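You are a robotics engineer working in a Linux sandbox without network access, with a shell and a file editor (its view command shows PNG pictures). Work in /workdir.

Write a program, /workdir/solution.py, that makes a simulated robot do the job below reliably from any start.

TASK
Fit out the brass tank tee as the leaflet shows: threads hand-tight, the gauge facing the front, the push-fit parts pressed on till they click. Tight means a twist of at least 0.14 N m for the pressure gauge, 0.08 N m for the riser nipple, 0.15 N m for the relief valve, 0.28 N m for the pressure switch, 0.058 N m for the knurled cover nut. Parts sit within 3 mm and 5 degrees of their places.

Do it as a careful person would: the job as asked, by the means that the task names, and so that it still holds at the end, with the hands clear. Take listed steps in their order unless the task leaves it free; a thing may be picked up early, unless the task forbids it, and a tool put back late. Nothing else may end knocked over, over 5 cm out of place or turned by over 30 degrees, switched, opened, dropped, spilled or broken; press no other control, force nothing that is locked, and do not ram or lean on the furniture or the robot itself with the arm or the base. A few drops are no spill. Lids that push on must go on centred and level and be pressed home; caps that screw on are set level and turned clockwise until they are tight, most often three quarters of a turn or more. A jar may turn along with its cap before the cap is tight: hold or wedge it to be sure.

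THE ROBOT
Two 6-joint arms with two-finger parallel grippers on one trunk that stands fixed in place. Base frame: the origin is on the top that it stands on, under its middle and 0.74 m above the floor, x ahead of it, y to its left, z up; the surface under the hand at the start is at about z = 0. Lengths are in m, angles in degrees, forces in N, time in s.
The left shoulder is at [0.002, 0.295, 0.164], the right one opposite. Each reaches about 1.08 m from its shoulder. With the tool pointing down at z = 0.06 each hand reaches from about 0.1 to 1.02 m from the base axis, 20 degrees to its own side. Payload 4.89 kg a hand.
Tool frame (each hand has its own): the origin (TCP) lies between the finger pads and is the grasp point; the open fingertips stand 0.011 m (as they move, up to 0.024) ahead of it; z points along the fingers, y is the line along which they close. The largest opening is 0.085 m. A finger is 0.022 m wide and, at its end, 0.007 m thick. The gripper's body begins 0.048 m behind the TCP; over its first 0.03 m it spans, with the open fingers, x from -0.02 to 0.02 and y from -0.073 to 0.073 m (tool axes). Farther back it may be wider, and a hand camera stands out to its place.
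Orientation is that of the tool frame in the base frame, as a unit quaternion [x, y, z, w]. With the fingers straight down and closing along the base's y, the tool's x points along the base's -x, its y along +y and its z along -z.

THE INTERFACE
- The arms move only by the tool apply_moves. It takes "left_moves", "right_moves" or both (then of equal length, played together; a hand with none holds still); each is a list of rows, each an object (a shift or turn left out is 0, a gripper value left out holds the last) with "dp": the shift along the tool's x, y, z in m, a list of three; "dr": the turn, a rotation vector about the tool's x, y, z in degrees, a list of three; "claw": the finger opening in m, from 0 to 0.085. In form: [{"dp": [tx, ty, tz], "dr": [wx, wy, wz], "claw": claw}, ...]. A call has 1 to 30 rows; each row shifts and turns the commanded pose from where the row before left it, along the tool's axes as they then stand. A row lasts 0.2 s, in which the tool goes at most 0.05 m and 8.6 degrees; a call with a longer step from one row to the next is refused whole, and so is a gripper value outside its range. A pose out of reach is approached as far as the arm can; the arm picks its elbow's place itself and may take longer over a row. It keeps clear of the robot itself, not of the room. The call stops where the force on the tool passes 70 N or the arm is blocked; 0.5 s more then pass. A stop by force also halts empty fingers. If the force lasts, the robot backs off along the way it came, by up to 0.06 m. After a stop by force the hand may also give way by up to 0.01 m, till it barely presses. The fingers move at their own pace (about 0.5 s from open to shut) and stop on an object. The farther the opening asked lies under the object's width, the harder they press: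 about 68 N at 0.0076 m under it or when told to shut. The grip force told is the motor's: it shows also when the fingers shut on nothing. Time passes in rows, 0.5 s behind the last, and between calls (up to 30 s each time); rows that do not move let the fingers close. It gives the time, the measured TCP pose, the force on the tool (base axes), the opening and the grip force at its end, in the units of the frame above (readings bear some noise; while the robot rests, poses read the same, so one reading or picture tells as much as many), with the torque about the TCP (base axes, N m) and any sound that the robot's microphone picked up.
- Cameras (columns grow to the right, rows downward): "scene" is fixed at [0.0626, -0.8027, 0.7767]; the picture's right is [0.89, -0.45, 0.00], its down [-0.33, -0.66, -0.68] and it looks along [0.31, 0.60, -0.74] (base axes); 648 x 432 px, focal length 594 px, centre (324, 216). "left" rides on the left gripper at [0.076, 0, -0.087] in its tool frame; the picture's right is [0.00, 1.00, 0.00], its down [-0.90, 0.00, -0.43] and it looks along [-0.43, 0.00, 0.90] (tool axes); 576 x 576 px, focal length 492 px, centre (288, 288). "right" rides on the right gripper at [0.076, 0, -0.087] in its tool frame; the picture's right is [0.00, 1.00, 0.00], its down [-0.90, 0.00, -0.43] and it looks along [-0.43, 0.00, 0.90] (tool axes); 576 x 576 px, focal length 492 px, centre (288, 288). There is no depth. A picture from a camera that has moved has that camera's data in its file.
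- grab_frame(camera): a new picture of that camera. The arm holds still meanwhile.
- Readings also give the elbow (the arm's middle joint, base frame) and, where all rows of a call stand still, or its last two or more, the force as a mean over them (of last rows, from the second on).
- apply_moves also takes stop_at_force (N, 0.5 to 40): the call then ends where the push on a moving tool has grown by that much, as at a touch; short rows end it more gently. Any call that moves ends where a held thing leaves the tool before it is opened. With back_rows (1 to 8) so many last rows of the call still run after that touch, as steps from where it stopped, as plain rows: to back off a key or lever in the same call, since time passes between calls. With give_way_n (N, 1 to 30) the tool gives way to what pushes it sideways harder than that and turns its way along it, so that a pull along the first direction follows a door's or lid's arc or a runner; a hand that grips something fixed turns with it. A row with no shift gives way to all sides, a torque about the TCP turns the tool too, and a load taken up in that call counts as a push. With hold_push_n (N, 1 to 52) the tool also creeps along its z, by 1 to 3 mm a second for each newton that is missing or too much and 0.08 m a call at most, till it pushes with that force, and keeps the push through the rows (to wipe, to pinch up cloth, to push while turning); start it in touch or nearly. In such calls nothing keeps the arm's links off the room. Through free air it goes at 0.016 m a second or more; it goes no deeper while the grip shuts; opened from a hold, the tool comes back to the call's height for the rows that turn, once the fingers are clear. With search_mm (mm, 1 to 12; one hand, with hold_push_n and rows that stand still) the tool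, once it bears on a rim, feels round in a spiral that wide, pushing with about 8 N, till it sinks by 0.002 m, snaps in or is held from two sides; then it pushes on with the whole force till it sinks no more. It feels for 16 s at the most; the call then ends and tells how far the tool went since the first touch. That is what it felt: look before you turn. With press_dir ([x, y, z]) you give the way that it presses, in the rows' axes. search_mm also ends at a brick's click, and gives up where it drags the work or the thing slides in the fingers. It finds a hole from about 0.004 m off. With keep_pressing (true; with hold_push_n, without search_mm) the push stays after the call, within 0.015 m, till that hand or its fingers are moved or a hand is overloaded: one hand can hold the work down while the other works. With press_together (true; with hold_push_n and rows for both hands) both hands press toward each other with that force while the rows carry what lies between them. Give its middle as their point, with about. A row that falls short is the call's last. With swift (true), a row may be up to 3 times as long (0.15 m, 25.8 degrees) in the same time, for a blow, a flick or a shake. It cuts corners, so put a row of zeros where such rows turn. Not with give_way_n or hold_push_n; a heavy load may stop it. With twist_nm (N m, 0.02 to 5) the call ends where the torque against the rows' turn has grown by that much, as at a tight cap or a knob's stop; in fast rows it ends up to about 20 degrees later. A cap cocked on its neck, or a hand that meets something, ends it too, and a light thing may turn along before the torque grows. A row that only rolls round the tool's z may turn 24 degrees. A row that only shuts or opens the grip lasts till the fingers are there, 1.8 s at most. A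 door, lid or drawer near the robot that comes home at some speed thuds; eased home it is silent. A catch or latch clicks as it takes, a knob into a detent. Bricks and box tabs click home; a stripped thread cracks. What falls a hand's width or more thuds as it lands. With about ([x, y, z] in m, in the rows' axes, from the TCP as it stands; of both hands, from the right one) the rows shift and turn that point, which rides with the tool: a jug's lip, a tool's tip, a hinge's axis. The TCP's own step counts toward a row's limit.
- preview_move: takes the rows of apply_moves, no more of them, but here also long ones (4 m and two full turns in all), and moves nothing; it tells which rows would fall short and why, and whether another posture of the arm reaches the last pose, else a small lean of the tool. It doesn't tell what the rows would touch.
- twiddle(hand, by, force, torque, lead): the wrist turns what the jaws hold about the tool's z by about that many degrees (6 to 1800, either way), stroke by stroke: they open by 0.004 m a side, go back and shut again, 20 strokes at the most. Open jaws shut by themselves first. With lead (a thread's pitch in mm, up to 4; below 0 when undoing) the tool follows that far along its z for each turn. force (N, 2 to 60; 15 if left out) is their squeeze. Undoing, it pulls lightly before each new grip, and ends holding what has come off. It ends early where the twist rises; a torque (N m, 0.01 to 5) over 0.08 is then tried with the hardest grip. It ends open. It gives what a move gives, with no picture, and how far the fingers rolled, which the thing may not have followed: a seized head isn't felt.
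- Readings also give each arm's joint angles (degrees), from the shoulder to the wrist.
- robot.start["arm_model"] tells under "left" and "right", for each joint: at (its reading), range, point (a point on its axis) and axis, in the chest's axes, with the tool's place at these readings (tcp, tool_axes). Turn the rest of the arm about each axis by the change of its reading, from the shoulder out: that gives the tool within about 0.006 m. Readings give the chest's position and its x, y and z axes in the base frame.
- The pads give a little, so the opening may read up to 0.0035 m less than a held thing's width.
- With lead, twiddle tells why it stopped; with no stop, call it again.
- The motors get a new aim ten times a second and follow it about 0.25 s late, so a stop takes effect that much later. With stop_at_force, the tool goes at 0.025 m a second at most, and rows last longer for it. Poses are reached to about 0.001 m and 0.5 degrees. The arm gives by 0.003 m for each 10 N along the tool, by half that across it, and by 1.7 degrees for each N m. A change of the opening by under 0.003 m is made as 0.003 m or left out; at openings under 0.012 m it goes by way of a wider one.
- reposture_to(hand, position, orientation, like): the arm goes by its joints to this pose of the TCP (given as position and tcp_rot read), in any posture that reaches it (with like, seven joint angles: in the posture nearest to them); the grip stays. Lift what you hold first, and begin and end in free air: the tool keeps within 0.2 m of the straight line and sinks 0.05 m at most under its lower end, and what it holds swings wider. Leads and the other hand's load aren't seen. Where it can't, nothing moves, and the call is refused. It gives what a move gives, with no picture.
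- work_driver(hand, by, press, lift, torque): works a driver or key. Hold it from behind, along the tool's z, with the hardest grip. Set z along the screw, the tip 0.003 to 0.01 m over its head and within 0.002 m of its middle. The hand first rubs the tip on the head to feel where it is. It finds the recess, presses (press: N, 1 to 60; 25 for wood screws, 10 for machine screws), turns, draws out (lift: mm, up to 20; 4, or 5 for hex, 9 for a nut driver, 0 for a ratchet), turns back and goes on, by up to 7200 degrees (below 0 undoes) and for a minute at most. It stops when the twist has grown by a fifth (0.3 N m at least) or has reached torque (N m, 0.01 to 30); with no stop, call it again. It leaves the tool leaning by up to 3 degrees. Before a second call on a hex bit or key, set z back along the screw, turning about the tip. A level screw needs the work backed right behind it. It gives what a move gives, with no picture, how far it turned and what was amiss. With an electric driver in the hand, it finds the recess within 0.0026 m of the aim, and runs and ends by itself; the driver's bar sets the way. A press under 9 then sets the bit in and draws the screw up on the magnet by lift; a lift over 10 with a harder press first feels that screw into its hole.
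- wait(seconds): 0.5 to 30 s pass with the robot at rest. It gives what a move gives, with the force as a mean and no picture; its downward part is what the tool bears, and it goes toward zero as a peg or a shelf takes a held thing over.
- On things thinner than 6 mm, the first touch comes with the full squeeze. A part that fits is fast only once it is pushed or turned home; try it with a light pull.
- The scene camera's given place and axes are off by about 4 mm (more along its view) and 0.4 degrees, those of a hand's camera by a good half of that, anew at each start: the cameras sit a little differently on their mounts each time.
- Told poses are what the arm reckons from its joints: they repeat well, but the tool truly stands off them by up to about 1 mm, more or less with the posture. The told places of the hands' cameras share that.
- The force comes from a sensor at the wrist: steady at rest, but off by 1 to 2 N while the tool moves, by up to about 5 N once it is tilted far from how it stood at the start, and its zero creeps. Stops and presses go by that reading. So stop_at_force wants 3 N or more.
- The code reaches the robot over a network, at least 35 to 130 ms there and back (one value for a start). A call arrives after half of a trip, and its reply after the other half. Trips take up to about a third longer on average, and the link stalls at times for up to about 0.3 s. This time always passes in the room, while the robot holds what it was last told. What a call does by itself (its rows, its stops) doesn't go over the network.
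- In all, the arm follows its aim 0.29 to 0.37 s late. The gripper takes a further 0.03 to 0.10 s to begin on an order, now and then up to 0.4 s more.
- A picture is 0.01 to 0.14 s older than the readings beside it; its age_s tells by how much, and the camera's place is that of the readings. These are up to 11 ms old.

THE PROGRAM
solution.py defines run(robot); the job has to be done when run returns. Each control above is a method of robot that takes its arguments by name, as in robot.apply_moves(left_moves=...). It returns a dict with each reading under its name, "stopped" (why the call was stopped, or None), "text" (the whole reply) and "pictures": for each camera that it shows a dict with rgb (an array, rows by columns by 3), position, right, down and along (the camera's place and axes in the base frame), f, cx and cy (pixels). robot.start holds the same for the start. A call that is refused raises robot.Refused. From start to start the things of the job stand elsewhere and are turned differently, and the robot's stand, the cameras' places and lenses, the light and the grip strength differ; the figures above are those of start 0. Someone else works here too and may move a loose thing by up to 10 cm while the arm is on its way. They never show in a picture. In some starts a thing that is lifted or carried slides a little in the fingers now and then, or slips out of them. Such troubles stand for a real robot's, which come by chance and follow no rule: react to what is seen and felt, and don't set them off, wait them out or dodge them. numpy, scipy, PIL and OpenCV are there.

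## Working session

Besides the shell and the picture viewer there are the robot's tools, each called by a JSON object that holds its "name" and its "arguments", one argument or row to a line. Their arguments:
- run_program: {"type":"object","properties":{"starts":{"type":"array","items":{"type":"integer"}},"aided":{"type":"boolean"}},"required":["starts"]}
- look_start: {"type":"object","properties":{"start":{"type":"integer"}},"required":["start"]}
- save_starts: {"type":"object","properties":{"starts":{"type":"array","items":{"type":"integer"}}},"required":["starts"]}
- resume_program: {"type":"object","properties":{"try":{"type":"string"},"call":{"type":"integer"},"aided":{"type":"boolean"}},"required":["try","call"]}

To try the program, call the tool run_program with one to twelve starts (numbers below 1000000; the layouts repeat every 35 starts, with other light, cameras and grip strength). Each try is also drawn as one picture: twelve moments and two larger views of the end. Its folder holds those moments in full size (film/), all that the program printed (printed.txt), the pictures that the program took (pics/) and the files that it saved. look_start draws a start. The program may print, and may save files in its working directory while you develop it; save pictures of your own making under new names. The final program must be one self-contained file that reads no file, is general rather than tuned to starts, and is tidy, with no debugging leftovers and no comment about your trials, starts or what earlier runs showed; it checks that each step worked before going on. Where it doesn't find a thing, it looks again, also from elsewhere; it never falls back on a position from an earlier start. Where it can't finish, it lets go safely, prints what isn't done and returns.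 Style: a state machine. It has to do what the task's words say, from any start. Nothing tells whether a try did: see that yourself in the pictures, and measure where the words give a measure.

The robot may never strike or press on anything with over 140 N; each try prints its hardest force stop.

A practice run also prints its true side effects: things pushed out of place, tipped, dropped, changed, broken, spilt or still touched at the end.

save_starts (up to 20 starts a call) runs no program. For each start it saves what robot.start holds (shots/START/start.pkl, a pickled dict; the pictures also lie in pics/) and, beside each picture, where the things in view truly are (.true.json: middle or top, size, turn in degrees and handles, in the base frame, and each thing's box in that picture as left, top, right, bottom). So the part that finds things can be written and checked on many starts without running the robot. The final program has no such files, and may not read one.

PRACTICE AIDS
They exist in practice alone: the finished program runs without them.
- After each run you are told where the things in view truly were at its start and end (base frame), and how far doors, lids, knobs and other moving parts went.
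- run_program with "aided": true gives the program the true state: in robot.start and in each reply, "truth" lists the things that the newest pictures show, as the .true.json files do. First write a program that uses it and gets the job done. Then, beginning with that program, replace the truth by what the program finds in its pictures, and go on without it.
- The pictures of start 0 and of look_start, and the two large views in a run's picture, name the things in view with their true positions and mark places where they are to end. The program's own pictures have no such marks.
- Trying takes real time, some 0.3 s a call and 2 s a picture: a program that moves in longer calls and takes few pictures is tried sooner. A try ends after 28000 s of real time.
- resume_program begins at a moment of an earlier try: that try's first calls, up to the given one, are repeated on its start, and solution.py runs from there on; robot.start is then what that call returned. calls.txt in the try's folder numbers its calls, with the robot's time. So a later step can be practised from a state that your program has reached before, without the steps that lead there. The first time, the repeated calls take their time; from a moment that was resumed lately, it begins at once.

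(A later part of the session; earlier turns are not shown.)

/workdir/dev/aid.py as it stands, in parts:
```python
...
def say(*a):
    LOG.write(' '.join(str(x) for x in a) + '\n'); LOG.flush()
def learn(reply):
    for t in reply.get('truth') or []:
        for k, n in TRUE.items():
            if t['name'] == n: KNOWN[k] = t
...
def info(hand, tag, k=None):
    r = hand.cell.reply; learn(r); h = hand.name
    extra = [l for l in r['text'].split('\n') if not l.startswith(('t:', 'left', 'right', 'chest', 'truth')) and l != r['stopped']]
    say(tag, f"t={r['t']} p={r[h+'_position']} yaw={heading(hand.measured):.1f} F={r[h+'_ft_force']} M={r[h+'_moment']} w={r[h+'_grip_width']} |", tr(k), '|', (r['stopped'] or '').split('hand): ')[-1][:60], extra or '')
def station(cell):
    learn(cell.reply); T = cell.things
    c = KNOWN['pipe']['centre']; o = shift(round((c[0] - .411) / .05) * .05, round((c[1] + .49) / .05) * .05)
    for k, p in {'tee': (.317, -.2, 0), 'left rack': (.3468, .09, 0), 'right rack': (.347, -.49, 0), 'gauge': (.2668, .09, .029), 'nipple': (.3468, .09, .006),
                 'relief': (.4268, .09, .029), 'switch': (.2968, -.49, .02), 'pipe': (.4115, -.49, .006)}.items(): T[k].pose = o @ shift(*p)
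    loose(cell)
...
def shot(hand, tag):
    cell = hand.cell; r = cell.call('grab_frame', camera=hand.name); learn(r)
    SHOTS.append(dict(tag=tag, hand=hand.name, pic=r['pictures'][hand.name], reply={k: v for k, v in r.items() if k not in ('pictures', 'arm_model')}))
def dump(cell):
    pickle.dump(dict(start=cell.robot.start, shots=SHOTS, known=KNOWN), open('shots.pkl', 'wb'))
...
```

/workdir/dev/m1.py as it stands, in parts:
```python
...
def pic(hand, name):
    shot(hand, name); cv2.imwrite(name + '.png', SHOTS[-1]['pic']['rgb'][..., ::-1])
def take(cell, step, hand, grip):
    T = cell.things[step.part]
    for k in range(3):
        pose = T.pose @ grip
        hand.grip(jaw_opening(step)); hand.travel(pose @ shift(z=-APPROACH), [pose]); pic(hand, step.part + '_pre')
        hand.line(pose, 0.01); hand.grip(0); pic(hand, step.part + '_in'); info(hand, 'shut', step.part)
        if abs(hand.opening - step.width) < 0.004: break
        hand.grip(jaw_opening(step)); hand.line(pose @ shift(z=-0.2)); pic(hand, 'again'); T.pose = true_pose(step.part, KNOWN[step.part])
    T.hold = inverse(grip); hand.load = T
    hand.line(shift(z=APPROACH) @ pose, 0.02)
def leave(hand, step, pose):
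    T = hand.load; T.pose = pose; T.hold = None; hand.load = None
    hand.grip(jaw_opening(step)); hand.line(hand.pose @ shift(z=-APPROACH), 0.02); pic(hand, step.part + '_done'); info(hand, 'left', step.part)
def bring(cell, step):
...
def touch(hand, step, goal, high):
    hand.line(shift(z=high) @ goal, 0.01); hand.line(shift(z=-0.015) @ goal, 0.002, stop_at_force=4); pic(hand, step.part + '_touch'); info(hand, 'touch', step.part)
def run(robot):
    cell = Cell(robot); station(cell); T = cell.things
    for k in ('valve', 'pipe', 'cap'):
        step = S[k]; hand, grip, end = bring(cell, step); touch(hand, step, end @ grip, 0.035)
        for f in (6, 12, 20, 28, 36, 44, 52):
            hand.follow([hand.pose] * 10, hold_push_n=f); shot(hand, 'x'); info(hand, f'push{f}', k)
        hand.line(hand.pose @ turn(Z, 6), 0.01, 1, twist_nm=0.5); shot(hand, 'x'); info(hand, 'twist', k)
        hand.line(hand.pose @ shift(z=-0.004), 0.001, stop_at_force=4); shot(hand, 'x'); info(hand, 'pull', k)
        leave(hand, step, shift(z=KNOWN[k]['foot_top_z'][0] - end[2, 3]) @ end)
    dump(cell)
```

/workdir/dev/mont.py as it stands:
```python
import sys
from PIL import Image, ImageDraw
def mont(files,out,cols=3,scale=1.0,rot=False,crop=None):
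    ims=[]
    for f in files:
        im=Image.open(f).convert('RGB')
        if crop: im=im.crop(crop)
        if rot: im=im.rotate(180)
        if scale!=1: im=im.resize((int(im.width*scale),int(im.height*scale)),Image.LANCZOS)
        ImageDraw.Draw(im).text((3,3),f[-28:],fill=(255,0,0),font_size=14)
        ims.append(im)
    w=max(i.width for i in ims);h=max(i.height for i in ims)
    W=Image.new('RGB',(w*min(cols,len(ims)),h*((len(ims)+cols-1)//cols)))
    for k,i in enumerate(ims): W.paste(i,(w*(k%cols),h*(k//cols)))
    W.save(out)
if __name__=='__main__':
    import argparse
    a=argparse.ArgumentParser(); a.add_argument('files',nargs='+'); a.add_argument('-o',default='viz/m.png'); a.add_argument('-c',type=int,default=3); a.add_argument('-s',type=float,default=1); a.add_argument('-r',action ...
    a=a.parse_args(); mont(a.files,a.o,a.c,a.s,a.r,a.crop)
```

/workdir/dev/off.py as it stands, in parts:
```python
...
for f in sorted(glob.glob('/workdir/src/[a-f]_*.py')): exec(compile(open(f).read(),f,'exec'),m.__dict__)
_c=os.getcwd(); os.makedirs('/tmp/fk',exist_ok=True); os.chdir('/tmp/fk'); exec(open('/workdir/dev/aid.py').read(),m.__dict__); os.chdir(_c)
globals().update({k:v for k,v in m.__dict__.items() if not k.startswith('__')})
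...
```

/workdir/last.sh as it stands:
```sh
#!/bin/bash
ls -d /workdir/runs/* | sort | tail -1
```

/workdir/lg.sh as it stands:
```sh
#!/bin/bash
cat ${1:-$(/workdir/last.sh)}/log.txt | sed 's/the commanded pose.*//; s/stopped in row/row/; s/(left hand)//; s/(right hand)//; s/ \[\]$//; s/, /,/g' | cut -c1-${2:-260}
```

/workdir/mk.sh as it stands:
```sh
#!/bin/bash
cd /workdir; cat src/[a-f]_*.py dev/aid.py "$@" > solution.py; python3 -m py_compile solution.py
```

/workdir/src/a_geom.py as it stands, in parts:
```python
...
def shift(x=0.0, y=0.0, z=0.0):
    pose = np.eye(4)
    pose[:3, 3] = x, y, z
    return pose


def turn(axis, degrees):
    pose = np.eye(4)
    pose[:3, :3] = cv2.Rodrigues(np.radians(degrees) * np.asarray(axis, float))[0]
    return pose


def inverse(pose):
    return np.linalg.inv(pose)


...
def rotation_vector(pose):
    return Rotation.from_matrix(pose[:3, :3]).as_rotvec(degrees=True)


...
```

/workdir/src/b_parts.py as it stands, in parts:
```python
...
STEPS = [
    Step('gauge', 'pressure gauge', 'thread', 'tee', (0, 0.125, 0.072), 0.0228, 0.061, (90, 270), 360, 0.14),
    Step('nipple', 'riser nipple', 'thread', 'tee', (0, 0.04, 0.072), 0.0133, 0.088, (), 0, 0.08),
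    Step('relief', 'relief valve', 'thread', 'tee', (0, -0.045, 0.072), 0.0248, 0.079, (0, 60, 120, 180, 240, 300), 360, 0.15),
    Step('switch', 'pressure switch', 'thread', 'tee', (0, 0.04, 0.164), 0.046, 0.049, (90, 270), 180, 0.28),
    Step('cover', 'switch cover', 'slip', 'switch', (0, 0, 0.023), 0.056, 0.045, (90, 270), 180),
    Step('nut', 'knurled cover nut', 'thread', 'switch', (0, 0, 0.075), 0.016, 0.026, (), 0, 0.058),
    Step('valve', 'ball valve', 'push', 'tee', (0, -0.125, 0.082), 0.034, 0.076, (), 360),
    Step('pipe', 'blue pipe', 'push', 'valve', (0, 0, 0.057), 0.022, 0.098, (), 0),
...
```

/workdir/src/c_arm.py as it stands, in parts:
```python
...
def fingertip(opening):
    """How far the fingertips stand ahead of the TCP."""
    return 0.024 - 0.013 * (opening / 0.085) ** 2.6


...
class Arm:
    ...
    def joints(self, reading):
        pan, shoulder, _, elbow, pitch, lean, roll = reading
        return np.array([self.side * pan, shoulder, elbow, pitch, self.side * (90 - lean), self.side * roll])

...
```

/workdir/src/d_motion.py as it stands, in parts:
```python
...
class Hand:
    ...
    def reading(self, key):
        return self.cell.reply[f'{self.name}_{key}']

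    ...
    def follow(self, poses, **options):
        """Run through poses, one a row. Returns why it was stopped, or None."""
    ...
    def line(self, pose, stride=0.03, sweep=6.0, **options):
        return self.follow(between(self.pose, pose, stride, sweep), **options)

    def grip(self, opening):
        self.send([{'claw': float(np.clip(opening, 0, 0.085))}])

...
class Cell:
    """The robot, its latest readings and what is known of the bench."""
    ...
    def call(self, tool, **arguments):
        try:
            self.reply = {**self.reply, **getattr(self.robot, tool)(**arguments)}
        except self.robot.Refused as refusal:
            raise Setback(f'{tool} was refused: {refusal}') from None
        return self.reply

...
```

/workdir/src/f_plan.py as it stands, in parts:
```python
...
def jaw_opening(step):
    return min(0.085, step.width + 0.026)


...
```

```bash
cd /workdir; ./lg.sh "" 230; D=$(./last.sh); python3 dev/mont.py $D/{valve_up,valve_in,valve_hover,valve_done,pipe_hover,pipe_done,cap_hover,cap_done}.png -r -c 4 -s 0.52 -o viz/m.png
```

```text
righting left [ 0.2008 -0.9448 -0.2588] [0.437 0.39  0.   ]
shut t=11.5 p=[0.575,0.2135,0.0252] yaw=152.9 F=[-0.2,0.7,4.7] M=[0.03,0.17,0.04] w=0.0336 | [0.547,0.219,0.019] y-117 t90 [-0.011,0.049] |  ['taken']
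set t=22.0 p=[0.4418,0.3943,0.0687] yaw=42.2 F=[2.2,0.4,-0.2] M=[-0.01,0.2,-0.13] w=0.0336 | [0.432,0.396,0.041] y-153 t1 [0.0,0.083] | the force on the tool changed by as much as was asked; the c 
left t=24.9 p=[0.5028,0.4489,0.0909] yaw=42.1 F=[2.3,0.3,0.3] M=[0.05,0.14,-0.1] w=0.0602 | [0.431,0.397,0.041] y-153 t0 [0.0,0.082] |  ['taken']
shut t=34.2 p=[0.4365,0.3901,0.0762] yaw=-60.3 F=[0.2,-0.2,0.3] M=[0.05,-0.04,0.0] w=0.0349 | [0.433,0.398,0.041] y-153 t1 [0.0,0.083] |  ['taken']
hover t=41.6 p=[0.3163,-0.1748,0.2296] yaw=-0.0 F=[0.3,-0.3,-2.4] M=[0.05,0.04,0.01] w=0.0349 | [0.309,-0.175,0.194] y-92 t1 [0.153,0.236] |  ['taken']
touch t=47.9 p=[0.317,-0.1748,0.1606] yaw=-0.1 F=[-0.4,0.2,-2.4] M=[0.0,-0.07,0.01] w=0.0349 | [0.309,-0.174,0.126] y-93 t1 [0.084,0.168] |  ['taken']
push6 t=50.6 p=[0.3168,-0.1749,0.1604] yaw=-0.1 F=[-1.5,1.2,4.0] M=[0.08,-0.08,0.01] w=0.0349 | [0.308,-0.174,0.126] y-93 t1 [0.084,0.167] |  ['taken']
push12 t=53.3 p=[0.3167,-0.1749,0.1602] yaw=-0.1 F=[-3.6,0.9,8.5] M=[0.11,0.02,0.02] w=0.0349 | [0.308,-0.175,0.125] y-93 t1 [0.084,0.167] |  ['taken']
push20 t=56.0 p=[0.3166,-0.1751,0.1598] yaw=-0.1 F=[-5.3,2.8,19.1] M=[0.2,0.06,0.01] w=0.0349 | [0.308,-0.175,0.125] y-93 t1 [0.084,0.167] |  ['taken']
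push28 t=58.7 p=[0.3167,-0.1753,0.1595] yaw=-0.1 F=[-4.3,5.5,25.2] M=[0.24,0.04,-0.01] w=0.0349 | [0.308,-0.175,0.125] y-93 t1 [0.083,0.166] |  ['taken']
push36 t=61.4 p=[0.3165,-0.175,0.158] yaw=-0.0 F=[-6.5,5.5,34.0] M=[0.2,0.1,0.05] w=0.0349 | [0.308,-0.175,0.124] y-93 t1 [0.083,0.165] |  ['taken']
push44 t=64.1 p=[0.317,-0.1751,0.1545] yaw=0.1 F=[-5.2,8.2,39.1] M=[0.31,0.09,0.1] w=0.0349 | [0.308,-0.175,0.124] y-93 t1 [0.083,0.165] |  ['taken']
push52 t=66.8 p=[0.3184,-0.1752,0.1317] yaw=0.1 F=[-3.2,9.4,47.2] M=[0.52,0.17,0.09] w=0.0349 | [0.308,-0.175,0.124] y-93 t0 [0.083,0.165] |  ['taken']
twist t=68.1 p=[0.3183,-0.1752,0.1314] yaw=-1.1 F=[-0.2,-0.7,-0.8] M=[-0.04,0.06,-0.18] w=0.0349 | [0.308,-0.175,0.124] y-93 t0 [0.083,0.165] |  ['taken']
pull t=69.5 p=[0.3183,-0.1752,0.1314] yaw=-1.1 F=[0.3,-0.1,-2.6] M=[0.02,0.05,-0.23] w=0.0349 | [0.308,-0.175,0.124] y-93 t0 [0.083,0.165] |  ['taken']
left t=72.4 p=[0.3181,-0.1753,0.2164] yaw=-0.6 F=[-0.1,-0.6,-0.2] M=[0.1,0.0,0.0] w=0.0602 | [0.308,-0.175,0.124] y-93 t0 [0.083,0.165] |  ['taken']
shut t=87.8 p=[0.4112,-0.3404,0.1041] yaw=-14.6 F=[0.1,-0.4,-0.1] M=[0.06,0.01,0.0] w=0.0221 | [0.411,-0.34,0.061] y-90 t0 [0.006,0.116] |  ['taken']
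hover t=92.0 p=[0.3161,-0.175,0.3087] yaw=30.1 F=[0.4,-0.6,0.3] M=[0.12,0.04,-0.01] w=0.0221 | [0.316,-0.175,0.265] y-45 t1 [0.21,0.321] |  ['taken']
touch t=96.1 p=[0.3168,-0.1746,0.2602] yaw=30.0 F=[-0.3,-0.2,-0.2] M=[0.06,-0.03,0.0] w=0.0221 | [0.317,-0.175,0.217] y-46 t0 [0.162,0.272] |  ['taken']
push6 t=98.8 p=[0.3169,-0.1746,0.245] yaw=30.0 F=[-0.3,-0.3,0.3] M=[0.1,-0.01,-0.01] w=0.0221 | [0.317,-0.175,0.202] y-46 t0 [0.147,0.257] |  ['taken']
push12 t=101.5 p=[0.3169,-0.1745,0.2392] yaw=30.0 F=[-2.8,-2.0,10.9] M=[0.07,0.2,0.0] w=0.0221 | [0.317,-0.175,0.196] y-46 t1 [0.141,0.251] |  ['taken']
push20 t=104.2 p=[0.3172,-0.1743,0.2391] yaw=30.0 F=[-4.5,-3.0,20.6] M=[0.12,0.32,-0.01] w=0.0221 | [0.317,-0.175,0.196] y-46 t1 [0.141,0.251] |  ['taken']
push28 t=106.9 p=[0.317,-0.1743,0.2382] yaw=30.1 F=[-5.9,0.6,26.0] M=[0.15,0.09,0.08] w=0.0221 | [0.317,-0.175,0.195] y-46 t1 [0.14,0.25] |  ['taken']
push36 t=109.6 p=[0.317,-0.1743,0.2382] yaw=30.1 F=[-8.0,-0.4,35.5] M=[0.11,0.14,0.12] w=0.0221 | [0.317,-0.174,0.195] y-46 t1 [0.14,0.25] |  ['taken']
push44 t=112.3 p=[0.3171,-0.1743,0.2381] yaw=30.1 F=[-11.9,-3.4,44.8] M=[0.15,0.15,0.07] w=0.0221 | [0.317,-0.174,0.195] y-46 t1 [0.14,0.25] |  ['taken']
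push52 t=115.0 p=[0.3176,-0.1743,0.2351] yaw=30.2 F=[-10.0,-1.1,50.4] M=[0.11,0.15,0.08] w=0.0221 | [0.317,-0.174,0.195] y-46 t1 [0.14,0.25] |  ['taken']
twist t=117.5 p=[0.3182,-0.1739,0.2314] yaw=24.7 F=[-7.2,-3.0,41.4] M=[0.0,0.11,0.31] w=0.0221 | [0.317,-0.174,0.195] y-46 t1 [0.14,0.25] |  ['taken']
pull t=119.2 p=[0.3181,-0.174,0.2314] yaw=24.4 F=[-2.3,-0.1,30.7] M=[0.1,0.08,0.13] w=0.0221 | [0.317,-0.174,0.195] y-46 t1 [0.14,0.25] |  ['taken']
left t=123.0 p=[0.317,-0.1747,0.3046] yaw=23.9 F=[-0.5,-0.8,-0.2] M=[0.12,-0.07,-0.02] w=0.0483 | [0.316,-0.175,0.195] y-46 t0 [0.14,0.25] |  ['taken']
shut t=132.2 p=[0.4206,0.0088,0.0263] yaw=45.2 F=[-0.4,-1.5,0.1] M=[0.19,-0.05,-0.01] w=0.0336 | [0.421,0.009,0.016] y34 t0 [0.0,0.031] |  ['taken']
hover t=137.0 p=[0.3173,-0.175,0.3213] yaw=11.9 F=[0.4,-0.1,-1.6] M=[0.02,0.07,-0.01] w=0.0336 | [0.318,-0.175,0.311] y0 t0 [0.295,0.326] |  ['taken']
touch t=141.0 p=[0.3167,-0.1752,0.2745] yaw=11.9 F=[-0.1,-0.9,0.6] M=[0.1,0.09,0.01] w=0.0336 | [0.318,-0.175,0.264] y0 t0 [0.249,0.28] |  ['taken']
push6 t=143.7 p=[0.3164,-0.175,0.274] yaw=12.0 F=[-4.2,-2.8,5.4] M=[0.05,0.18,0.02] w=0.0336 | [0.317,-0.175,0.263] y0 t0 [0.248,0.279] |  ['taken']
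push12 t=146.4 p=[0.3163,-0.1749,0.2674] yaw=11.9 F=[-3.3,-2.6,9.0] M=[0.2,-0.08,0.0] w=0.0336 | [0.318,-0.175,0.257] y4 t6 [0.239,0.274] |  ['taken']
push20 t=149.1 p=[0.316,-0.1749,0.2513] yaw=11.9 F=[-4.6,-2.4,15.7] M=[0.04,-0.14,-0.02] w=0.0323 | [0.317,-0.175,0.241] y11 t2 [0.225,0.258] |  ['taken']
push28 t=151.8 p=[0.3165,-0.1749,0.2501] yaw=11.9 F=[-6.5,-3.3,26.9] M=[-0.02,0.03,-0.03] w=0.0323 | [0.317,-0.175,0.241] y11 t1 [0.225,0.256] |  ['taken']
push36 t=154.5 p=[0.3167,-0.1747,0.2495] yaw=11.8 F=[-7.9,-4.0,34.0] M=[-0.02,0.11,-0.06] w=0.0323 | [0.317,-0.175,0.241] y11 t0 [0.225,0.256] |  ['taken']
push44 t=157.2 p=[0.3183,-0.1745,0.2338] yaw=11.8 F=[-0.7,-2.2,35.8] M=[0.01,0.05,-0.06] w=0.032 | [0.316,-0.175,0.24] y11 t0 [0.225,0.256] |  ['taken']
push52 t=159.9 p=[0.3188,-0.1742,0.221] yaw=11.8 F=[-5.9,-4.4,52.3] M=[0.02,-0.01,-0.07] w=0.0333 | [0.316,-0.175,0.24] y11 t0 [0.225,0.256] |  ['taken']
twist t=161.2 p=[0.3185,-0.1743,0.2204] yaw=10.4 F=[-0.9,-1.5,1.1] M=[0.14,-0.04,0.01] w=0.0336 | [0.316,-0.175,0.241] y11 t0 [0.225,0.256] |  ['taken']
pull t=162.6 p=[0.3185,-0.1743,0.2204] yaw=10.4 F=[-0.3,-1.2,0.1] M=[0.15,0.0,0.0] w=0.0336 | [0.316,-0.175,0.241] y11 t0 [0.225,0.256] |  ['taken']
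left t=165.5 p=[0.318,-0.1746,0.3058] yaw=10.4 F=[-0.7,-0.8,-0.3] M=[0.12,-0.09,-0.01] w=0.0605 | [0.316,-0.175,0.241] y11 t0 [0.225,0.256] |  ['taken']
```

View /workdir/viz/m.png

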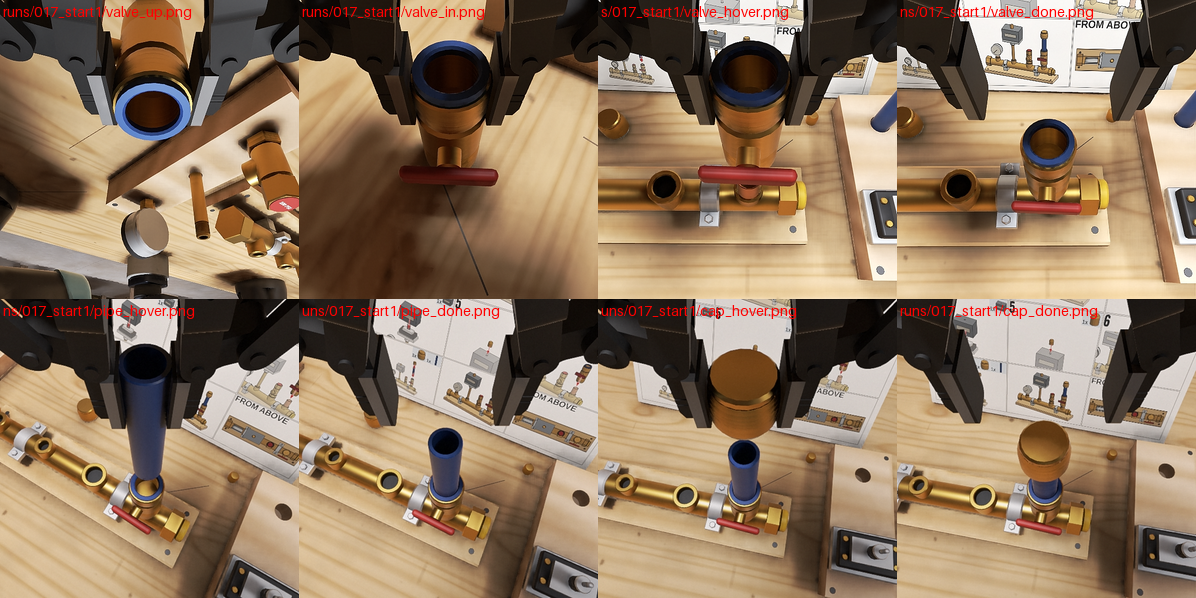

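```bash
cd /workdir; python3 - <<'E'
s=open('/workdir/src/b_parts.py').read()
s=s.replace("(0, -0.125, 0.082)","(0, -0.125, 0.083)")
open('/workdir/src/b_parts.py','w').write(s)
s=open('/workdir/dev/aid.py').read()
s=s.replace("    cell = hand.cell; r = cell.call('grab_frame', camera=hand.name); learn(r)","    cell = hand.cell; keep = {k: cell.reply[k] for k in ('text', 'stopped')}; r = cell.call('grab_frame', camera=hand.name); learn(r); r.update(keep)")
s=s.replace("[:60], extra or '')","[:170].split('; the comm')[0], extra or '')")
open('/workdir/dev/aid.py','w').write(s)
s=open('/workdir/dev/m1.py').read()
s=s[:s.index('def run(')]+'''
def spin(hand, deg, step, **o):
    return hand.line(hand.pose @ turn(Z, deg), 1, step, **o)
def thread(hand, step, grip, end):
    k = step.part; goal = end @ grip; touch(hand, step, goal, 0.018)
    for tries in range(3):
        hand.follow([hand.pose] * 3, hold_push_n=8, search_mm=4); info(hand, 'search', k); hand.pose = hand.measured
        r0 = hand.joints[5]; st = spin(hand, -10, 1, twist_nm=0.12); info(hand, f'probe {hand.joints[5] - r0:.1f}', k)
        if st: break
        spin(hand, 10, 5)
    turned = hand.joints[5] - r0; period = 360 // len(step.jaws) if step.jaws else 10
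    while True:
        fast = 1080 - 40 - turned > 1; r = hand.joints[5]; span = min(166 - r, 1080 - 40 - turned if fast else 90)
        st = spin(hand, span, 16 if fast else 3, twist_nm=max(0.25, 2.5 * step.twist)); turned += hand.joints[5] - r; info(hand, f'stroke {turned:.0f}', k)
        if st or turned > 1500: break
        if hand.joints[5] > 160:
            back = (hand.joints[5] + 166) // period * period; lift = 0.032 * (k == 'switch')
            hand.grip(0.07 if k in ('gauge', 'switch') else step.width + 0.014)
            P = shift(z=0.0045 * max(0, 1 - turned / 1080)) @ goal; P = P @ turn(Z, rotation_vector(inverse(P) @ hand.pose)[2])
            hand.pose = hand.measured; hand.line(shift(z=lift) @ P)
            spin(hand, -back / 2, 20); spin(hand, -back / 2, 20)
            if lift: hand.line(shift(z=-lift) @ hand.pose)
            hand.grip(0)
    shot(hand, 'x'); info(hand, 'tight', k)
    if k == 'nut':
        spin(hand, -36, 6); out = []
        for i in range(22):
            hand.follow([hand.pose @ turn(Z, 3)] * 3); out.append(hand.reading('moment')[2])
        say(out); shot(hand, 'x'); info(hand, 'over', k)
def run(robot):
    cell = Cell(robot); station(cell); T = cell.things
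    for step in STEPS:
        k = step.part; hand, grip, end = bring(cell, step)
        if step.joint == 'thread': thread(hand, step, grip, end)
        elif step.joint == 'slip':
            touch(hand, step, end @ grip, 0.045); hand.follow([hand.pose] * 3, hold_push_n=8, search_mm=4); shot(hand, 'x'); info(hand, 'search', k); hand.pose = hand.measured
        else:
            touch(hand, step, end @ grip, 0.035)
            hand.follow([hand.pose] * 3, hold_push_n=15, search_mm=4); shot(hand, 'x'); info(hand, 'search', k); hand.pose = hand.measured
            hand.grip(jaw_opening(step)); top = {'valve': .082, 'pipe': .11, 'cap': .031}[k]; w = {'valve': .019, 'pipe': .011, 'cap': 0}[k]
            P = end @ shift(z=top + fingertip(w) - step.hold) @ grip; hand.pose = hand.measured
            hand.line(shift(z=0.012) @ P); hand.grip(w); hand.line(shift(z=-0.005) @ P, 0.002, stop_at_force=4); info(hand, 'tip', k)
            for f in (20, 30, 40, 50):
                hand.follow([hand.pose] * 6, hold_push_n=f); info(hand, f'push{f}', k)
            hand.pose = hand.measured; hand.line(shift(z=0.02) @ P)
        leave(hand, step, end)
    dump(cell)
'''
s=s.replace("hand.line(pose, 0.01); hand.grip(0); pic(hand, step.part + '_in'); info(hand, 'shut', step.part)","hand.line(pose, 0.01); hand.grip(0); pic(hand, step.part + '_in')")
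open('/workdir/dev/m2.py','w').write(s)
s=open('/workdir/src/a_geom.py').read()
open('/workdir/src/a_geom.py','w').write(s)
E
sed -i 's/    return hand.line(hand.pose @ turn(Z, deg), 1, step, \*\*o)/    n = int(np.ceil(abs(deg) \/ step)); return hand.follow(np.array([hand.pose @ turn(Z, deg * (i + 1) \/ n) for i in range(n)]), **o)/' dev/m2.py; ./mk.sh dev/m2.py
```

```text
(no output)
```

{"name": "run_program", "arguments": {
  "starts": [1],
  "aided": true
}}

```text
start 1: the program ran to its end; ended at 711 s after 383 calls; force stops 0; side effects: none; picture: runs/018_start1/film.png
truly, at the start (base frame, m): switch cover middle [0.368, -0.483, 0.026], turned -74.0 degrees; pressure gauge middle [0.266, 0.24, 0.067], turned -90.0 degrees; relief valve middle [0.423, 0.24, 0.067], turned -90.0 degrees; riser nipple middle [0.346, 0.24, 0.057], turned -90.0 degrees; pressure switch middle [0.296, -0.34, 0.064], turned -90.0 degrees; knurled cover nut middle [0.438, -0.264, 0.008], turned -61.0 degrees; push-fit ball valve middle [0.547, 0.218, 0.019], turned -117.0 degrees; blue pipe stub middle [0.411, -0.34, 0.061], turned -90.0 degrees; push-fit end cap middle [0.422, 0.009, 0.016], turned 33.0 degrees; leaflet middle [0.578, -0.143, 0.133], turned -92.0 degrees
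truly, at the end (base frame, m): switch cover middle [0.317, -0.01, 0.218], turned 90.0 degrees; relief valve middle [0.313, -0.095, 0.109], turned -90.0 degrees; pressure switch middle [0.316, -0.01, 0.208], turned -90.0 degrees; push-fit ball valve middle [0.308, -0.174, 0.124], turned -96.0 degrees; blue pipe stub middle [0.316, -0.175, 0.195], turned -45.0 degrees; push-fit end cap middle [0.316, -0.175, 0.241], turned 89.0 degrees; leaflet middle [0.578, -0.143, 0.133], turned -92.0 degrees
```

```bash
cd /workdir; ./lg.sh "" 330 | grep -v "^stroke" | sed 's/the force on the tool changed by as much as was asked/FSTOP/; s/the torque grew by the amount asked/TSTOP/'; grep ^stroke $(./last.sh)/log.txt | cut -d' ' -f2,7-13 | tr '\n' ';' | cut -c1-1800
```

```text
hover t=18.3 p=[0.317,0.0749,0.2025] yaw=90.1 F=[0.1,0.4,-0.8] M=[-0.05,0.03,-0.01] w=0.0227 | [0.317,0.075,0.179] y-90 t0 [0.141,0.217] |  
touch t=22.8 p=[0.3167,0.0749,0.1375] yaw=90.1 F=[-0.4,-0.6,0.1] M=[0.01,0.05,0.01] w=0.0227 | [0.316,0.075,0.114] y-90 t0 [0.076,0.152] | FSTOP 
search t=27.9 p=[0.3166,0.0749,0.1375] yaw=90.1 F=[-0.6,1.0,-0.4] M=[0.1,-0.03,0.02] w=0.0227 | [0.316,0.075,0.114] y-90 t0 [0.076,0.152] | it sank and bears again,or is held from two sides ['the right tool went since the first touch: [0.0,-0.0001,0.0]']
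probe -3.0 t=29.5 p=[0.3167,0.0749,0.1375] yaw=93.1 F=[-0.8,-0.3,0.1] M=[0.04,-0.11,-0.02] w=0.0227 | [0.316,0.075,0.114] y-87 t0 [0.076,0.152] | TSTOP 
tight t=86.9 p=[0.3421,0.0783,0.139] yaw=-13.6 F=[12.6,-3.8,-0.2] M=[-0.12,-0.27,0.1] w=0.0272 | [0.316,0.076,0.11] y18 t0 [0.072,0.148] | TSTOP 
left t=91.3 p=[0.3337,0.0769,0.2229] yaw=-14.0 F=[0.2,-0.7,-0.5] M=[0.12,0.03,-0.01] w=0.0493 | [0.316,0.076,0.11] y12 t0 [0.072,0.148] |  
hover t=106.5 p=[0.3168,-0.0104,0.2304] yaw=104.8 F=[-0.8,-0.8,-0.4] M=[0.13,-0.12,0.0] w=0.0134 | [0.317,-0.01,0.192] y-45 t0 [0.141,0.243] |  
touch t=111.0 p=[0.3159,-0.0099,0.1654] yaw=104.8 F=[0.2,-1.6,0.8] M=[0.15,0.13,0.0] w=0.0134 | [0.316,-0.01,0.127] y-44 t0 [0.076,0.177] | FSTOP 
search t=116.0 p=[0.3159,-0.0101,0.1653] yaw=104.8 F=[0.5,0.0,-0.2] M=[0.11,0.02,0.0] w=0.0134 | [0.316,-0.01,0.127] y-44 t0 [0.076,0.177] | it sank and bears again,or is held from two sides ['the right tool went since the first touch: [-0.0001,-0.0003,0.0]']
probe -3.0 t=117.4 p=[0.316,-0.01,0.1653] yaw=107.8 F=[0.2,-0.4,0.6] M=[0.05,0.02,0.01] w=0.0134 | [0.316,-0.01,0.127] y-42 t0 [0.076,0.177] | TSTOP 
tight t=165.2 p=[0.3172,-0.01,0.1611] yaw=-4.1 F=[-0.8,-0.4,0.0] M=[0.11,-0.09,-0.11] w=0.0131 | [0.316,-0.01,0.122] y-44 t0 [0.072,0.173] | TSTOP 
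left t=168.2 p=[0.3169,-0.0102,0.246] yaw=-3.7 F=[-0.3,-0.7,-0.4] M=[0.11,-0.04,-0.02] w=0.039 | [0.316,-0.01,0.122] y-44 t0 [0.072,0.173] |  
hover t=186.5 p=[0.3163,-0.0949,0.2211] yaw=0.1 F=[0.4,0.7,-1.5] M=[-0.1,0.04,-0.01] w=0.025 | [0.313,-0.095,0.179] y-90 t0 [0.142,0.217] |  
touch t=190.9 p=[0.3168,-0.095,0.1565] yaw=0.1 F=[0.7,0.0,-1.5] M=[-0.12,0.03,0.0] w=0.025 | [0.313,-0.095,0.115] y-90 t0 [0.077,0.152] | FSTOP 
search t=194.8 p=[0.3168,-0.095,0.1565] yaw=-0.3 F=[1.3,-1.3,-1.8] M=[-0.11,0.05,0.05] w=0.025 | [0.313,-0.095,0.115] y-90 t0 [0.077,0.152] | it sank and bears again,or is held from two sides ['the left tool went since the first touch: [0.0,0.0001,0.0]']
probe -3.3 t=196.4 p=[0.3168,-0.0949,0.1565] yaw=3.1 F=[0.2,0.1,-2.5] M=[-0.03,0.02,-0.03] w=0.025 | [0.313,-0.095,0.115] y-87 t0 [0.077,0.152] | TSTOP 
tight t=242.7 p=[0.3164,-0.0949,0.1525] yaw=179.4 F=[-0.3,-0.2,0.0] M=[0.04,0.04,-0.15] w=0.0253 | [0.313,-0.095,0.109] y-90 t0 [0.072,0.147] | TSTOP 
left t=245.7 p=[0.3175,-0.0949,0.2379] yaw=179.4 F=[0.2,0.1,0.1] M=[-0.02,0.01,0.0] w=0.0512 | [0.313,-0.095,0.109] y-90 t0 [0.072,0.147] |  
hover t=261.2 p=[0.3163,-0.01,0.2826] yaw=-90.0 F=[0.4,-0.6,-2.3] M=[0.06,0.05,0.02] w=0.0461 | [0.316,-0.01,0.277] y-90 t0 [0.233,0.321] |  
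touch t=265.6 p=[0.3157,-0.0104,0.2181] yaw=-90.0 F=[0.0,-0.3,-2.6] M=[-0.02,0.0,0.01] w=0.0461 | [0.316,-0.01,0.212] y-90 t0 [0.168,0.257] | FSTOP 
search t=270.4 p=[0.3157,-0.0101,0.218] yaw=-90.0 F=[1.4,-1.8,-3.9] M=[-0.09,0.07,0.0] w=0.0461 | [0.316,-0.01,0.212] y-90 t0 [0.168,0.257] | it sank and bears again,or is held from two sides ['the left tool went since the first touch: [-0.0001,0.0003,0.0]']
probe -5.0 t=272.2 p=[0.3157,-0.0102,0.218] yaw=-85.1 F=[0.4,0.0,-2.8] M=[-0.01,0.04,0.07] w=0.0461 | [0.316,-0.01,0.212] y-85 t0 [0.168,0.256] | TSTOP 
tight t=353.9 p=[0.3164,-0.0238,0.2147] yaw=-88.9 F=[-0.9,-2.6,0.4] M=[0.03,-0.02,-0.12] w=0.0461 | [0.316,-0.01,0.208] y-88 t0 [0.164,0.252] | TSTOP 
left t=356.9 p=[0.3175,-0.0199,0.2998] yaw=-88.3 F=[0.1,-0.6,0.0] M=[0.1,0.0,-0.03] w=0.0723 | [0.316,-0.01,0.208] y-88 t0 [0.164,0.252] |  
hover t=379.1 p=[0.3182,-0.0095,0.3016] yaw=90.0 F=[0.5,-1.1,-0.4] M=[0.16,0.06,0.01] w=0.056 | [0.318,-0.009,0.282] y90 t0 [0.256,0.308] |  
touch t=384.7 p=[0.3177,-0.0092,0.2493] yaw=90.1 F=[-0.2,-0.6,0.7] M=[0.09,0.0,0.03] w=0.056 | [0.317,-0.009,0.23] y90 t1 [0.204,0.256] | FSTOP 
search t=389.4 p=[0.3166,-0.0107,0.2377] yaw=90.5 F=[-1.2,-1.3,1.1] M=[0.15,-0.11,0.01] w=0.056 | [0.316,-0.01,0.218] y91 t0 [0.192,0.244] | it sank and bears again,or is held from two sides ['the right tool went since the first touch: [-0.001,-0.0011,-0.0117]']
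left t=392.4 p=[0.3162,-0.011,0.3223] yaw=90.5 F=[-0.5,-1.0,0.6] M=[0.16,-0.07,-0.01] w=0.0819 | [0.316,-0.01,0.218] y91 t0 [0.192,0.244] |  
hover t=413.7 p=[0.3177,-0.0091,0.3357] yaw=105.8 F=[0.1,-1.0,-0.3] M=[0.16,0.02,-0.01] w=0.0147 | [0.318,-0.009,0.318] y130 t0 [0.309,0.326] |  
touch t=417.4 p=[0.3177,-0.0089,0.2777] yaw=105.8 F=[-1.8,-1.0,0.4] M=[0.07,-0.17,0.03] w=0.0147 | [0.318,-0.009,0.26] y130 t0 [0.251,0.268] | FSTOP 
search t=424.6 p=[0.3163,-0.0108,0.2747] yaw=105.8 F=[0.7,0.9,0.4] M=[0.16,-0.01,-0.01] w=0.0147 | [0.316,-0.01,0.257] y129 t0 [0.249,0.265] | it sank and bears again,or is held from two sides ['the right tool went since the first touch: [-0.0015,-0.0015,-0.0025]']
probe -4.6 t=426.4 p=[0.3164,-0.0105,0.2747] yaw=110.6 F=[0.3,-0.2,-0.3] M=[0.08,0.03,0.01] w=0.0147 | [0.316,-0.01,0.257] y133 t0 [0.249,0.265] | TSTOP 
tight t=457.4 p=[0.3156,-0.0098,0.2682] yaw=-4.1 F=[-0.9,-1.1,1.0] M=[0.22,-0.08,-0.14] w=0.016 | [0.316,-0.01,0.255] y90 t0 [0.247,0.263] | TSTOP 
[0.02,0.0,0.02,-0.01,0.03,0.04,0.04,0.08,0.09,0.09,0.13,0.13,0.15,0.13,0.24,0.24,0.27,0.27,0.29,0.28,0.29,0.27]
over t=491.3 p=[0.3155,-0.0095,0.2682] yaw=-33.7 F=[-0.5,0.0,-0.3] M=[0.12,0.0,0.27] w=0.016 | [0.316,-0.01,0.255] y60 t0 [0.247,0.263] |  
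left t=494.2 p=[0.3155,-0.0106,0.3532] yaw=-34.2 F=[-0.2,-0.4,0.1] M=[0.06,-0.03,0.0] w=0.0422 | [0.316,-0.01,0.255] y60 t0 [0.247,0.263] |  
righting left [ 0.2008 -0.9448 -0.2588] [0.437 0.39  0.   ]
set t=517.7 p=[0.4414,0.3945,0.0673] yaw=41.7 F=[2.3,0.2,0.0] M=[0.0,0.15,-0.15] w=0.0336 | [0.431,0.396,0.041] y-153 t0 [0.0,0.082] | FSTOP 
left t=520.6 p=[0.5032,0.449,0.0897] yaw=41.7 F=[2.2,-0.1,-0.4] M=[0.0,0.21,-0.14] w=0.0602 | [0.431,0.396,0.041] y-153 t0 [0.0,0.082] |  
hover t=546.9 p=[0.3178,-0.1751,0.2285] yaw=0.1 F=[0.4,0.3,-2.1] M=[-0.02,0.05,-0.02] w=0.0339 | [0.309,-0.174,0.192] y-93 t0 [0.151,0.233] |  
touch t=552.9 p=[0.3173,-0.1753,0.1626] yaw=0.1 F=[0.1,0.4,-2.6] M=[-0.03,0.02,-0.01] w=0.0339 | [0.309,-0.175,0.126] y-93 t1 [0.084,0.168] | FSTOP 
search t=570.3 p=[0.3155,-0.1731,0.1635] yaw=-0.3 F=[11.4,-16.3,4.5] M=[-0.27,-0.03,-0.01] w=0.0336 | [0.307,-0.173,0.125] y-96 t2 [0.083,0.167] |  ['the left tool went since the first touch: [-0.0022,0.0018,0.0012]']
tip t=576.2 p=[0.3154,-0.1736,0.1904] yaw=0.1 F=[0.3,0.2,0.7] M=[-0.03,0.04,0.0] w=0.0192 | [0.308,-0.174,0.125] y-96 t0 [0.084,0.166] | FSTOP 
push20 t=578.0 p=[0.3156,-0.1738,0.19] yaw=0.1 F=[-0.5,1.0,19.4] M=[0.0,0.01,0.0] w=0.0195 | [0.308,-0.174,0.125] y-96 t0 [0.084,0.166] |  
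push30 t=579.9 p=[0.3155,-0.1737,0.1898] yaw=0.1 F=[-1.5,2.4,29.5] M=[0.12,0.04,0.0] w=0.0198 | [0.308,-0.174,0.125] y-96 t0 [0.084,0.166] |  
push40 t=581.7 p=[0.3152,-0.1732,0.189] yaw=0.1 F=[-5.0,8.4,39.6] M=[0.25,0.18,0.01] w=0.0189 | [0.308,-0.174,0.124] y-96 t0 [0.083,0.165] |  ['heard: snap']
push50 t=583.5 p=[0.3152,-0.1732,0.189] yaw=0.1 F=[-6.4,10.0,50.6] M=[0.4,0.23,0.0] w=0.0189 | [0.308,-0.174,0.124] y-96 t0 [0.083,0.165] |  
left t=589.1 p=[0.3177,-0.1751,0.2709] yaw=-0.5 F=[0.2,0.0,-0.4] M=[0.01,0.03,-0.02] w=0.0602 | [0.308,-0.174,0.124] y-96 t0 [0.083,0.165] |  
hover t=611.7 p=[0.3166,-0.1757,0.3089] yaw=30.1 F=[-0.2,-0.9,-0.4] M=[0.14,-0.05,0.0] w=0.0221 | [0.317,-0.176,0.265] y-45 t0 [0.21,0.32] |  
touch t=615.8 p=[0.3169,-0.1752,0.2615] yaw=30.1 F=[-0.4,-0.6,0.9] M=[0.15,0.0,0.02] w=0.0221 | [0.317,-0.175,0.218] y-45 t0 [0.163,0.273] | FSTOP 
search t=619.5 p=[0.3172,-0.1742,0.24] yaw=30.1 F=[0.2,-1.1,0.1] M=[0.19,0.0,0.01] w=0.0221 | [0.317,-0.175,0.196] y-45 t1 [0.141,0.251] | it sank and bears again,or is held from two sides ['the right tool went since the first touch: [0.0005,0.0009,-0.0214]']
tip t=625.0 p=[0.3164,-0.1749,0.2755] yaw=30.1 F=[0.6,-0.7,1.4] M=[0.1,0.09,0.02] w=0.0112 | [0.316,-0.175,0.196] y-45 t0 [0.141,0.251] | FSTOP 
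push20 t=626.8 p=[0.3176,-0.1746,0.2752] yaw=30.1 F=[-0.6,-1.5,18.0] M=[0.25,0.13,0.01] w=0.0115 | [0.317,-0.174,0.196] y-45 t1 [0.141,0.251] |  
push30 t=628.7 p=[0.3176,-0.1748,0.2742] yaw=30.0 F=[-3.3,-2.2,30.8] M=[0.21,0.21,-0.01] w=0.0115 | [0.316,-0.175,0.195] y-45 t1 [0.14,0.25] |  ['heard: snap']
push40 t=630.5 p=[0.3176,-0.1749,0.2741] yaw=30.0 F=[-5.1,-3.1,40.9] M=[0.21,0.26,-0.02] w=0.0115 | [0.317,-0.175,0.195] y-45 t1 [0.14,0.25] |  
push50 t=632.4 p=[0.3177,-0.1749,0.2741] yaw=30.0 F=[-6.6,-3.8,51.2] M=[0.18,0.36,-0.07] w=0.0115 | [0.317,-0.175,0.195] y-45 t1 [0.14,0.25] |  
left t=636.3 p=[0.316,-0.174,0.359] yaw=30.0 F=[-0.1,-1.1,0.4] M=[0.17,-0.01,0.01] w=0.0483 | [0.316,-0.175,0.195] y-45 t0 [0.14,0.25] |  
righting left [ 0.3214 -0.117  -0.9397] [0.557 0.15  0.   ]
set t=659.4 p=[0.5639,0.1512,0.0359] yaw=10.2 F=[1.2,-0.3,0.4] M=[0.09,0.2,0.02] w=0.0323 | [0.558,0.15,0.016] y119 t0 [0.0,0.031] | FSTOP 
left t=662.3 p=[0.5926,0.1568,0.1157] yaw=10.3 F=[0.9,-0.3,-0.6] M=[0.05,0.2,0.01] w=0.0605 | [0.558,0.15,0.016] y119 t0 [0.0,0.031] |  
hover t=679.4 p=[0.3164,-0.1742,0.3218] yaw=-44.8 F=[0.7,0.2,-0.8] M=[-0.02,0.13,0.01] w=0.0336 | [0.317,-0.174,0.311] y90 t0 [0.295,0.326] |  
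touch t=683.6 p=[0.3161,-0.1747,0.2738] yaw=-45.3 F=[-0.9,-0.3,-1.7] M=[0.03,0.01,0.0] w=0.0336 | [0.317,-0.175,0.263] y89 t0 [0.247,0.278] | FSTOP 
search t=693.2 p=[0.3153,-0.1756,0.2527] yaw=-45.6 F=[1.1,2.2,0.8] M=[-0.05,0.08,0.01] w=0.0336 | [0.316,-0.175,0.242] y89 t0 [0.226,0.257] | it sank and bears again,or is held from two sides ['the left tool went since the first touch: [-0.0008,-0.0007,0.0001]']
tip t=698.9 p=[0.3178,-0.1751,0.281] yaw=-45.2 F=[0.7,-0.1,0.8] M=[0.0,0.09,0.01] w=0.0 | [0.316,-0.175,0.242] y89 t0 [0.226,0.257] | FSTOP 
push20 t=700.8 p=[0.3178,-0.1748,0.2795] yaw=-45.2 F=[-1.2,3.4,21.3] M=[0.1,0.18,0.0] w=0.0 | [0.316,-0.175,0.24] y89 t0 [0.225,0.256] |  ['heard: snap']
push30 t=702.6 p=[0.3178,-0.1748,0.2795] yaw=-45.2 F=[-2.0,4.4,31.7] M=[0.19,0.26,-0.01] w=0.0 | [0.316,-0.175,0.24] y89 t0 [0.225,0.256] |  
push40 t=704.4 p=[0.3178,-0.1748,0.2794] yaw=-45.2 F=[-2.5,5.2,40.1] M=[0.26,0.3,0.0] w=0.0 | [0.316,-0.175,0.24] y89 t0 [0.225,0.256] |  
push50 t=706.3 p=[0.3178,-0.1748,0.2794] yaw=-45.2 F=[-3.0,6.5,50.4] M=[0.29,0.37,-0.02] w=0.0 | [0.316,-0.175,0.24] y89 t0 [0.225,0.256] |  
left t=711.2 p=[0.3174,-0.1756,0.3615] yaw=-44.8 F=[0.4,0.0,-0.1] M=[0.02,0.07,0.0] w=0.0602 | [0.316,-0.175,0.241] y89 t0 [0.225,0.256] |  
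208 yaw=-117.6 F=[-1.3, 3.6, -2.3] M=[-0.32, 0.08, 0.03];388 yaw=-117.3 F=[-3.6, 0.5, 0.7] M=[-0.22, 0.12, 0.03];568 yaw=-117.2 F=[-8.4, -3.5, 0.2] M=[-0.08, 0.11, -0.01];748 yaw=-117.3 F=[-18.2, -13.1, 4.3] M=[0.18, -0.02, 0.05];928 yaw=-117.3 F=[-27.4, -29.0, 5.8] M=[-0.25, 0.27, 0.07];1002 yaw=-13.6 F=[12.6, -3.8, -0.2] M=[-0.12, -0.27, 0.1];229 yaw=-124.5 F=[0.4, -0.1, -2.3] M=[0.02, 0.06, 0.01];559 yaw=-124.3 F=[-1.4, 1.9, 0.3] M=[0.38, -0.11, 0.01];889 yaw=-124.1 F=[-2.8, 4.3, 0.5] M=[0.38, -0.17, 0.01];1040 yaw=55.3 F=[-6.5, 2.9, 0.3] M=[0.32, 0.04, 0.01];1099 yaw=-4.1 F=[-0.8, -0.4, 0.0] M=[0.11, -0.09, -0.11];216 yaw=144.0 F=[-3.5, 0.5, -4.2] M=[-0.05, -0.01, 0.04];516 yaw=144.1 F=[-8.4, -0.1, -0.3] M=[0.11, 0.28, 0.03];815 yaw=144.3 F=[-10.6, -1.4, 0.3] M=[-0.04, -0.2, 0.03];1040 yaw=-140.5 F=[-15.5, 0.2, 0.2] M=[0.17, -0.02, 0.03];1080 yaw=179.4 F=[-0.3, -0.2, 0.0] M=[0.04, 0.04, -0.15];120 yaw=150.3 F=[1.4, -0.3, -2.3] M=[0.24, 0.43, 0.02];299 yaw=150.9 F=[-7.1, -0.3, 1.1] M=[0.13, 0.05, 0.08];479 yaw=150.5 F=[-17.7, 5.5, 3.6] M=[0.27, 0.25, 0.05];658 yaw=150.3 F=[-35.7, 15.2, 7.0] M=[0.51, 0.71, 0.06];838 yaw=150.5 F=[-42.1, 18.1, 8.8] M=[0.59, 0.69, 0.05];1018 yaw=150.5 F=[-42.1, 13.3, 7.3] M=[0.64, 0.72, 0.05];1040 yaw=-50.6 F=[-12.5, -24.9, 1.8] M=[-0.34, 0.22, 0.42];1077 yaw=-88.9 F=[-0.9, -2.6, 0.4] M=[0.03, -0.02, -0.12];230 yaw=-124.3 F=[0.8, 4.3, -2.8] M=[0.21, -0.07, 0.02];560 yaw=-124.5 F=[-1.7, 2.5, -0.3] M=[0.17, 0.03, -0.01];771 yaw=-4.1 F=[-0.9, -1.1, 1.0] M=[0.22, -0.08, -0.14];
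```

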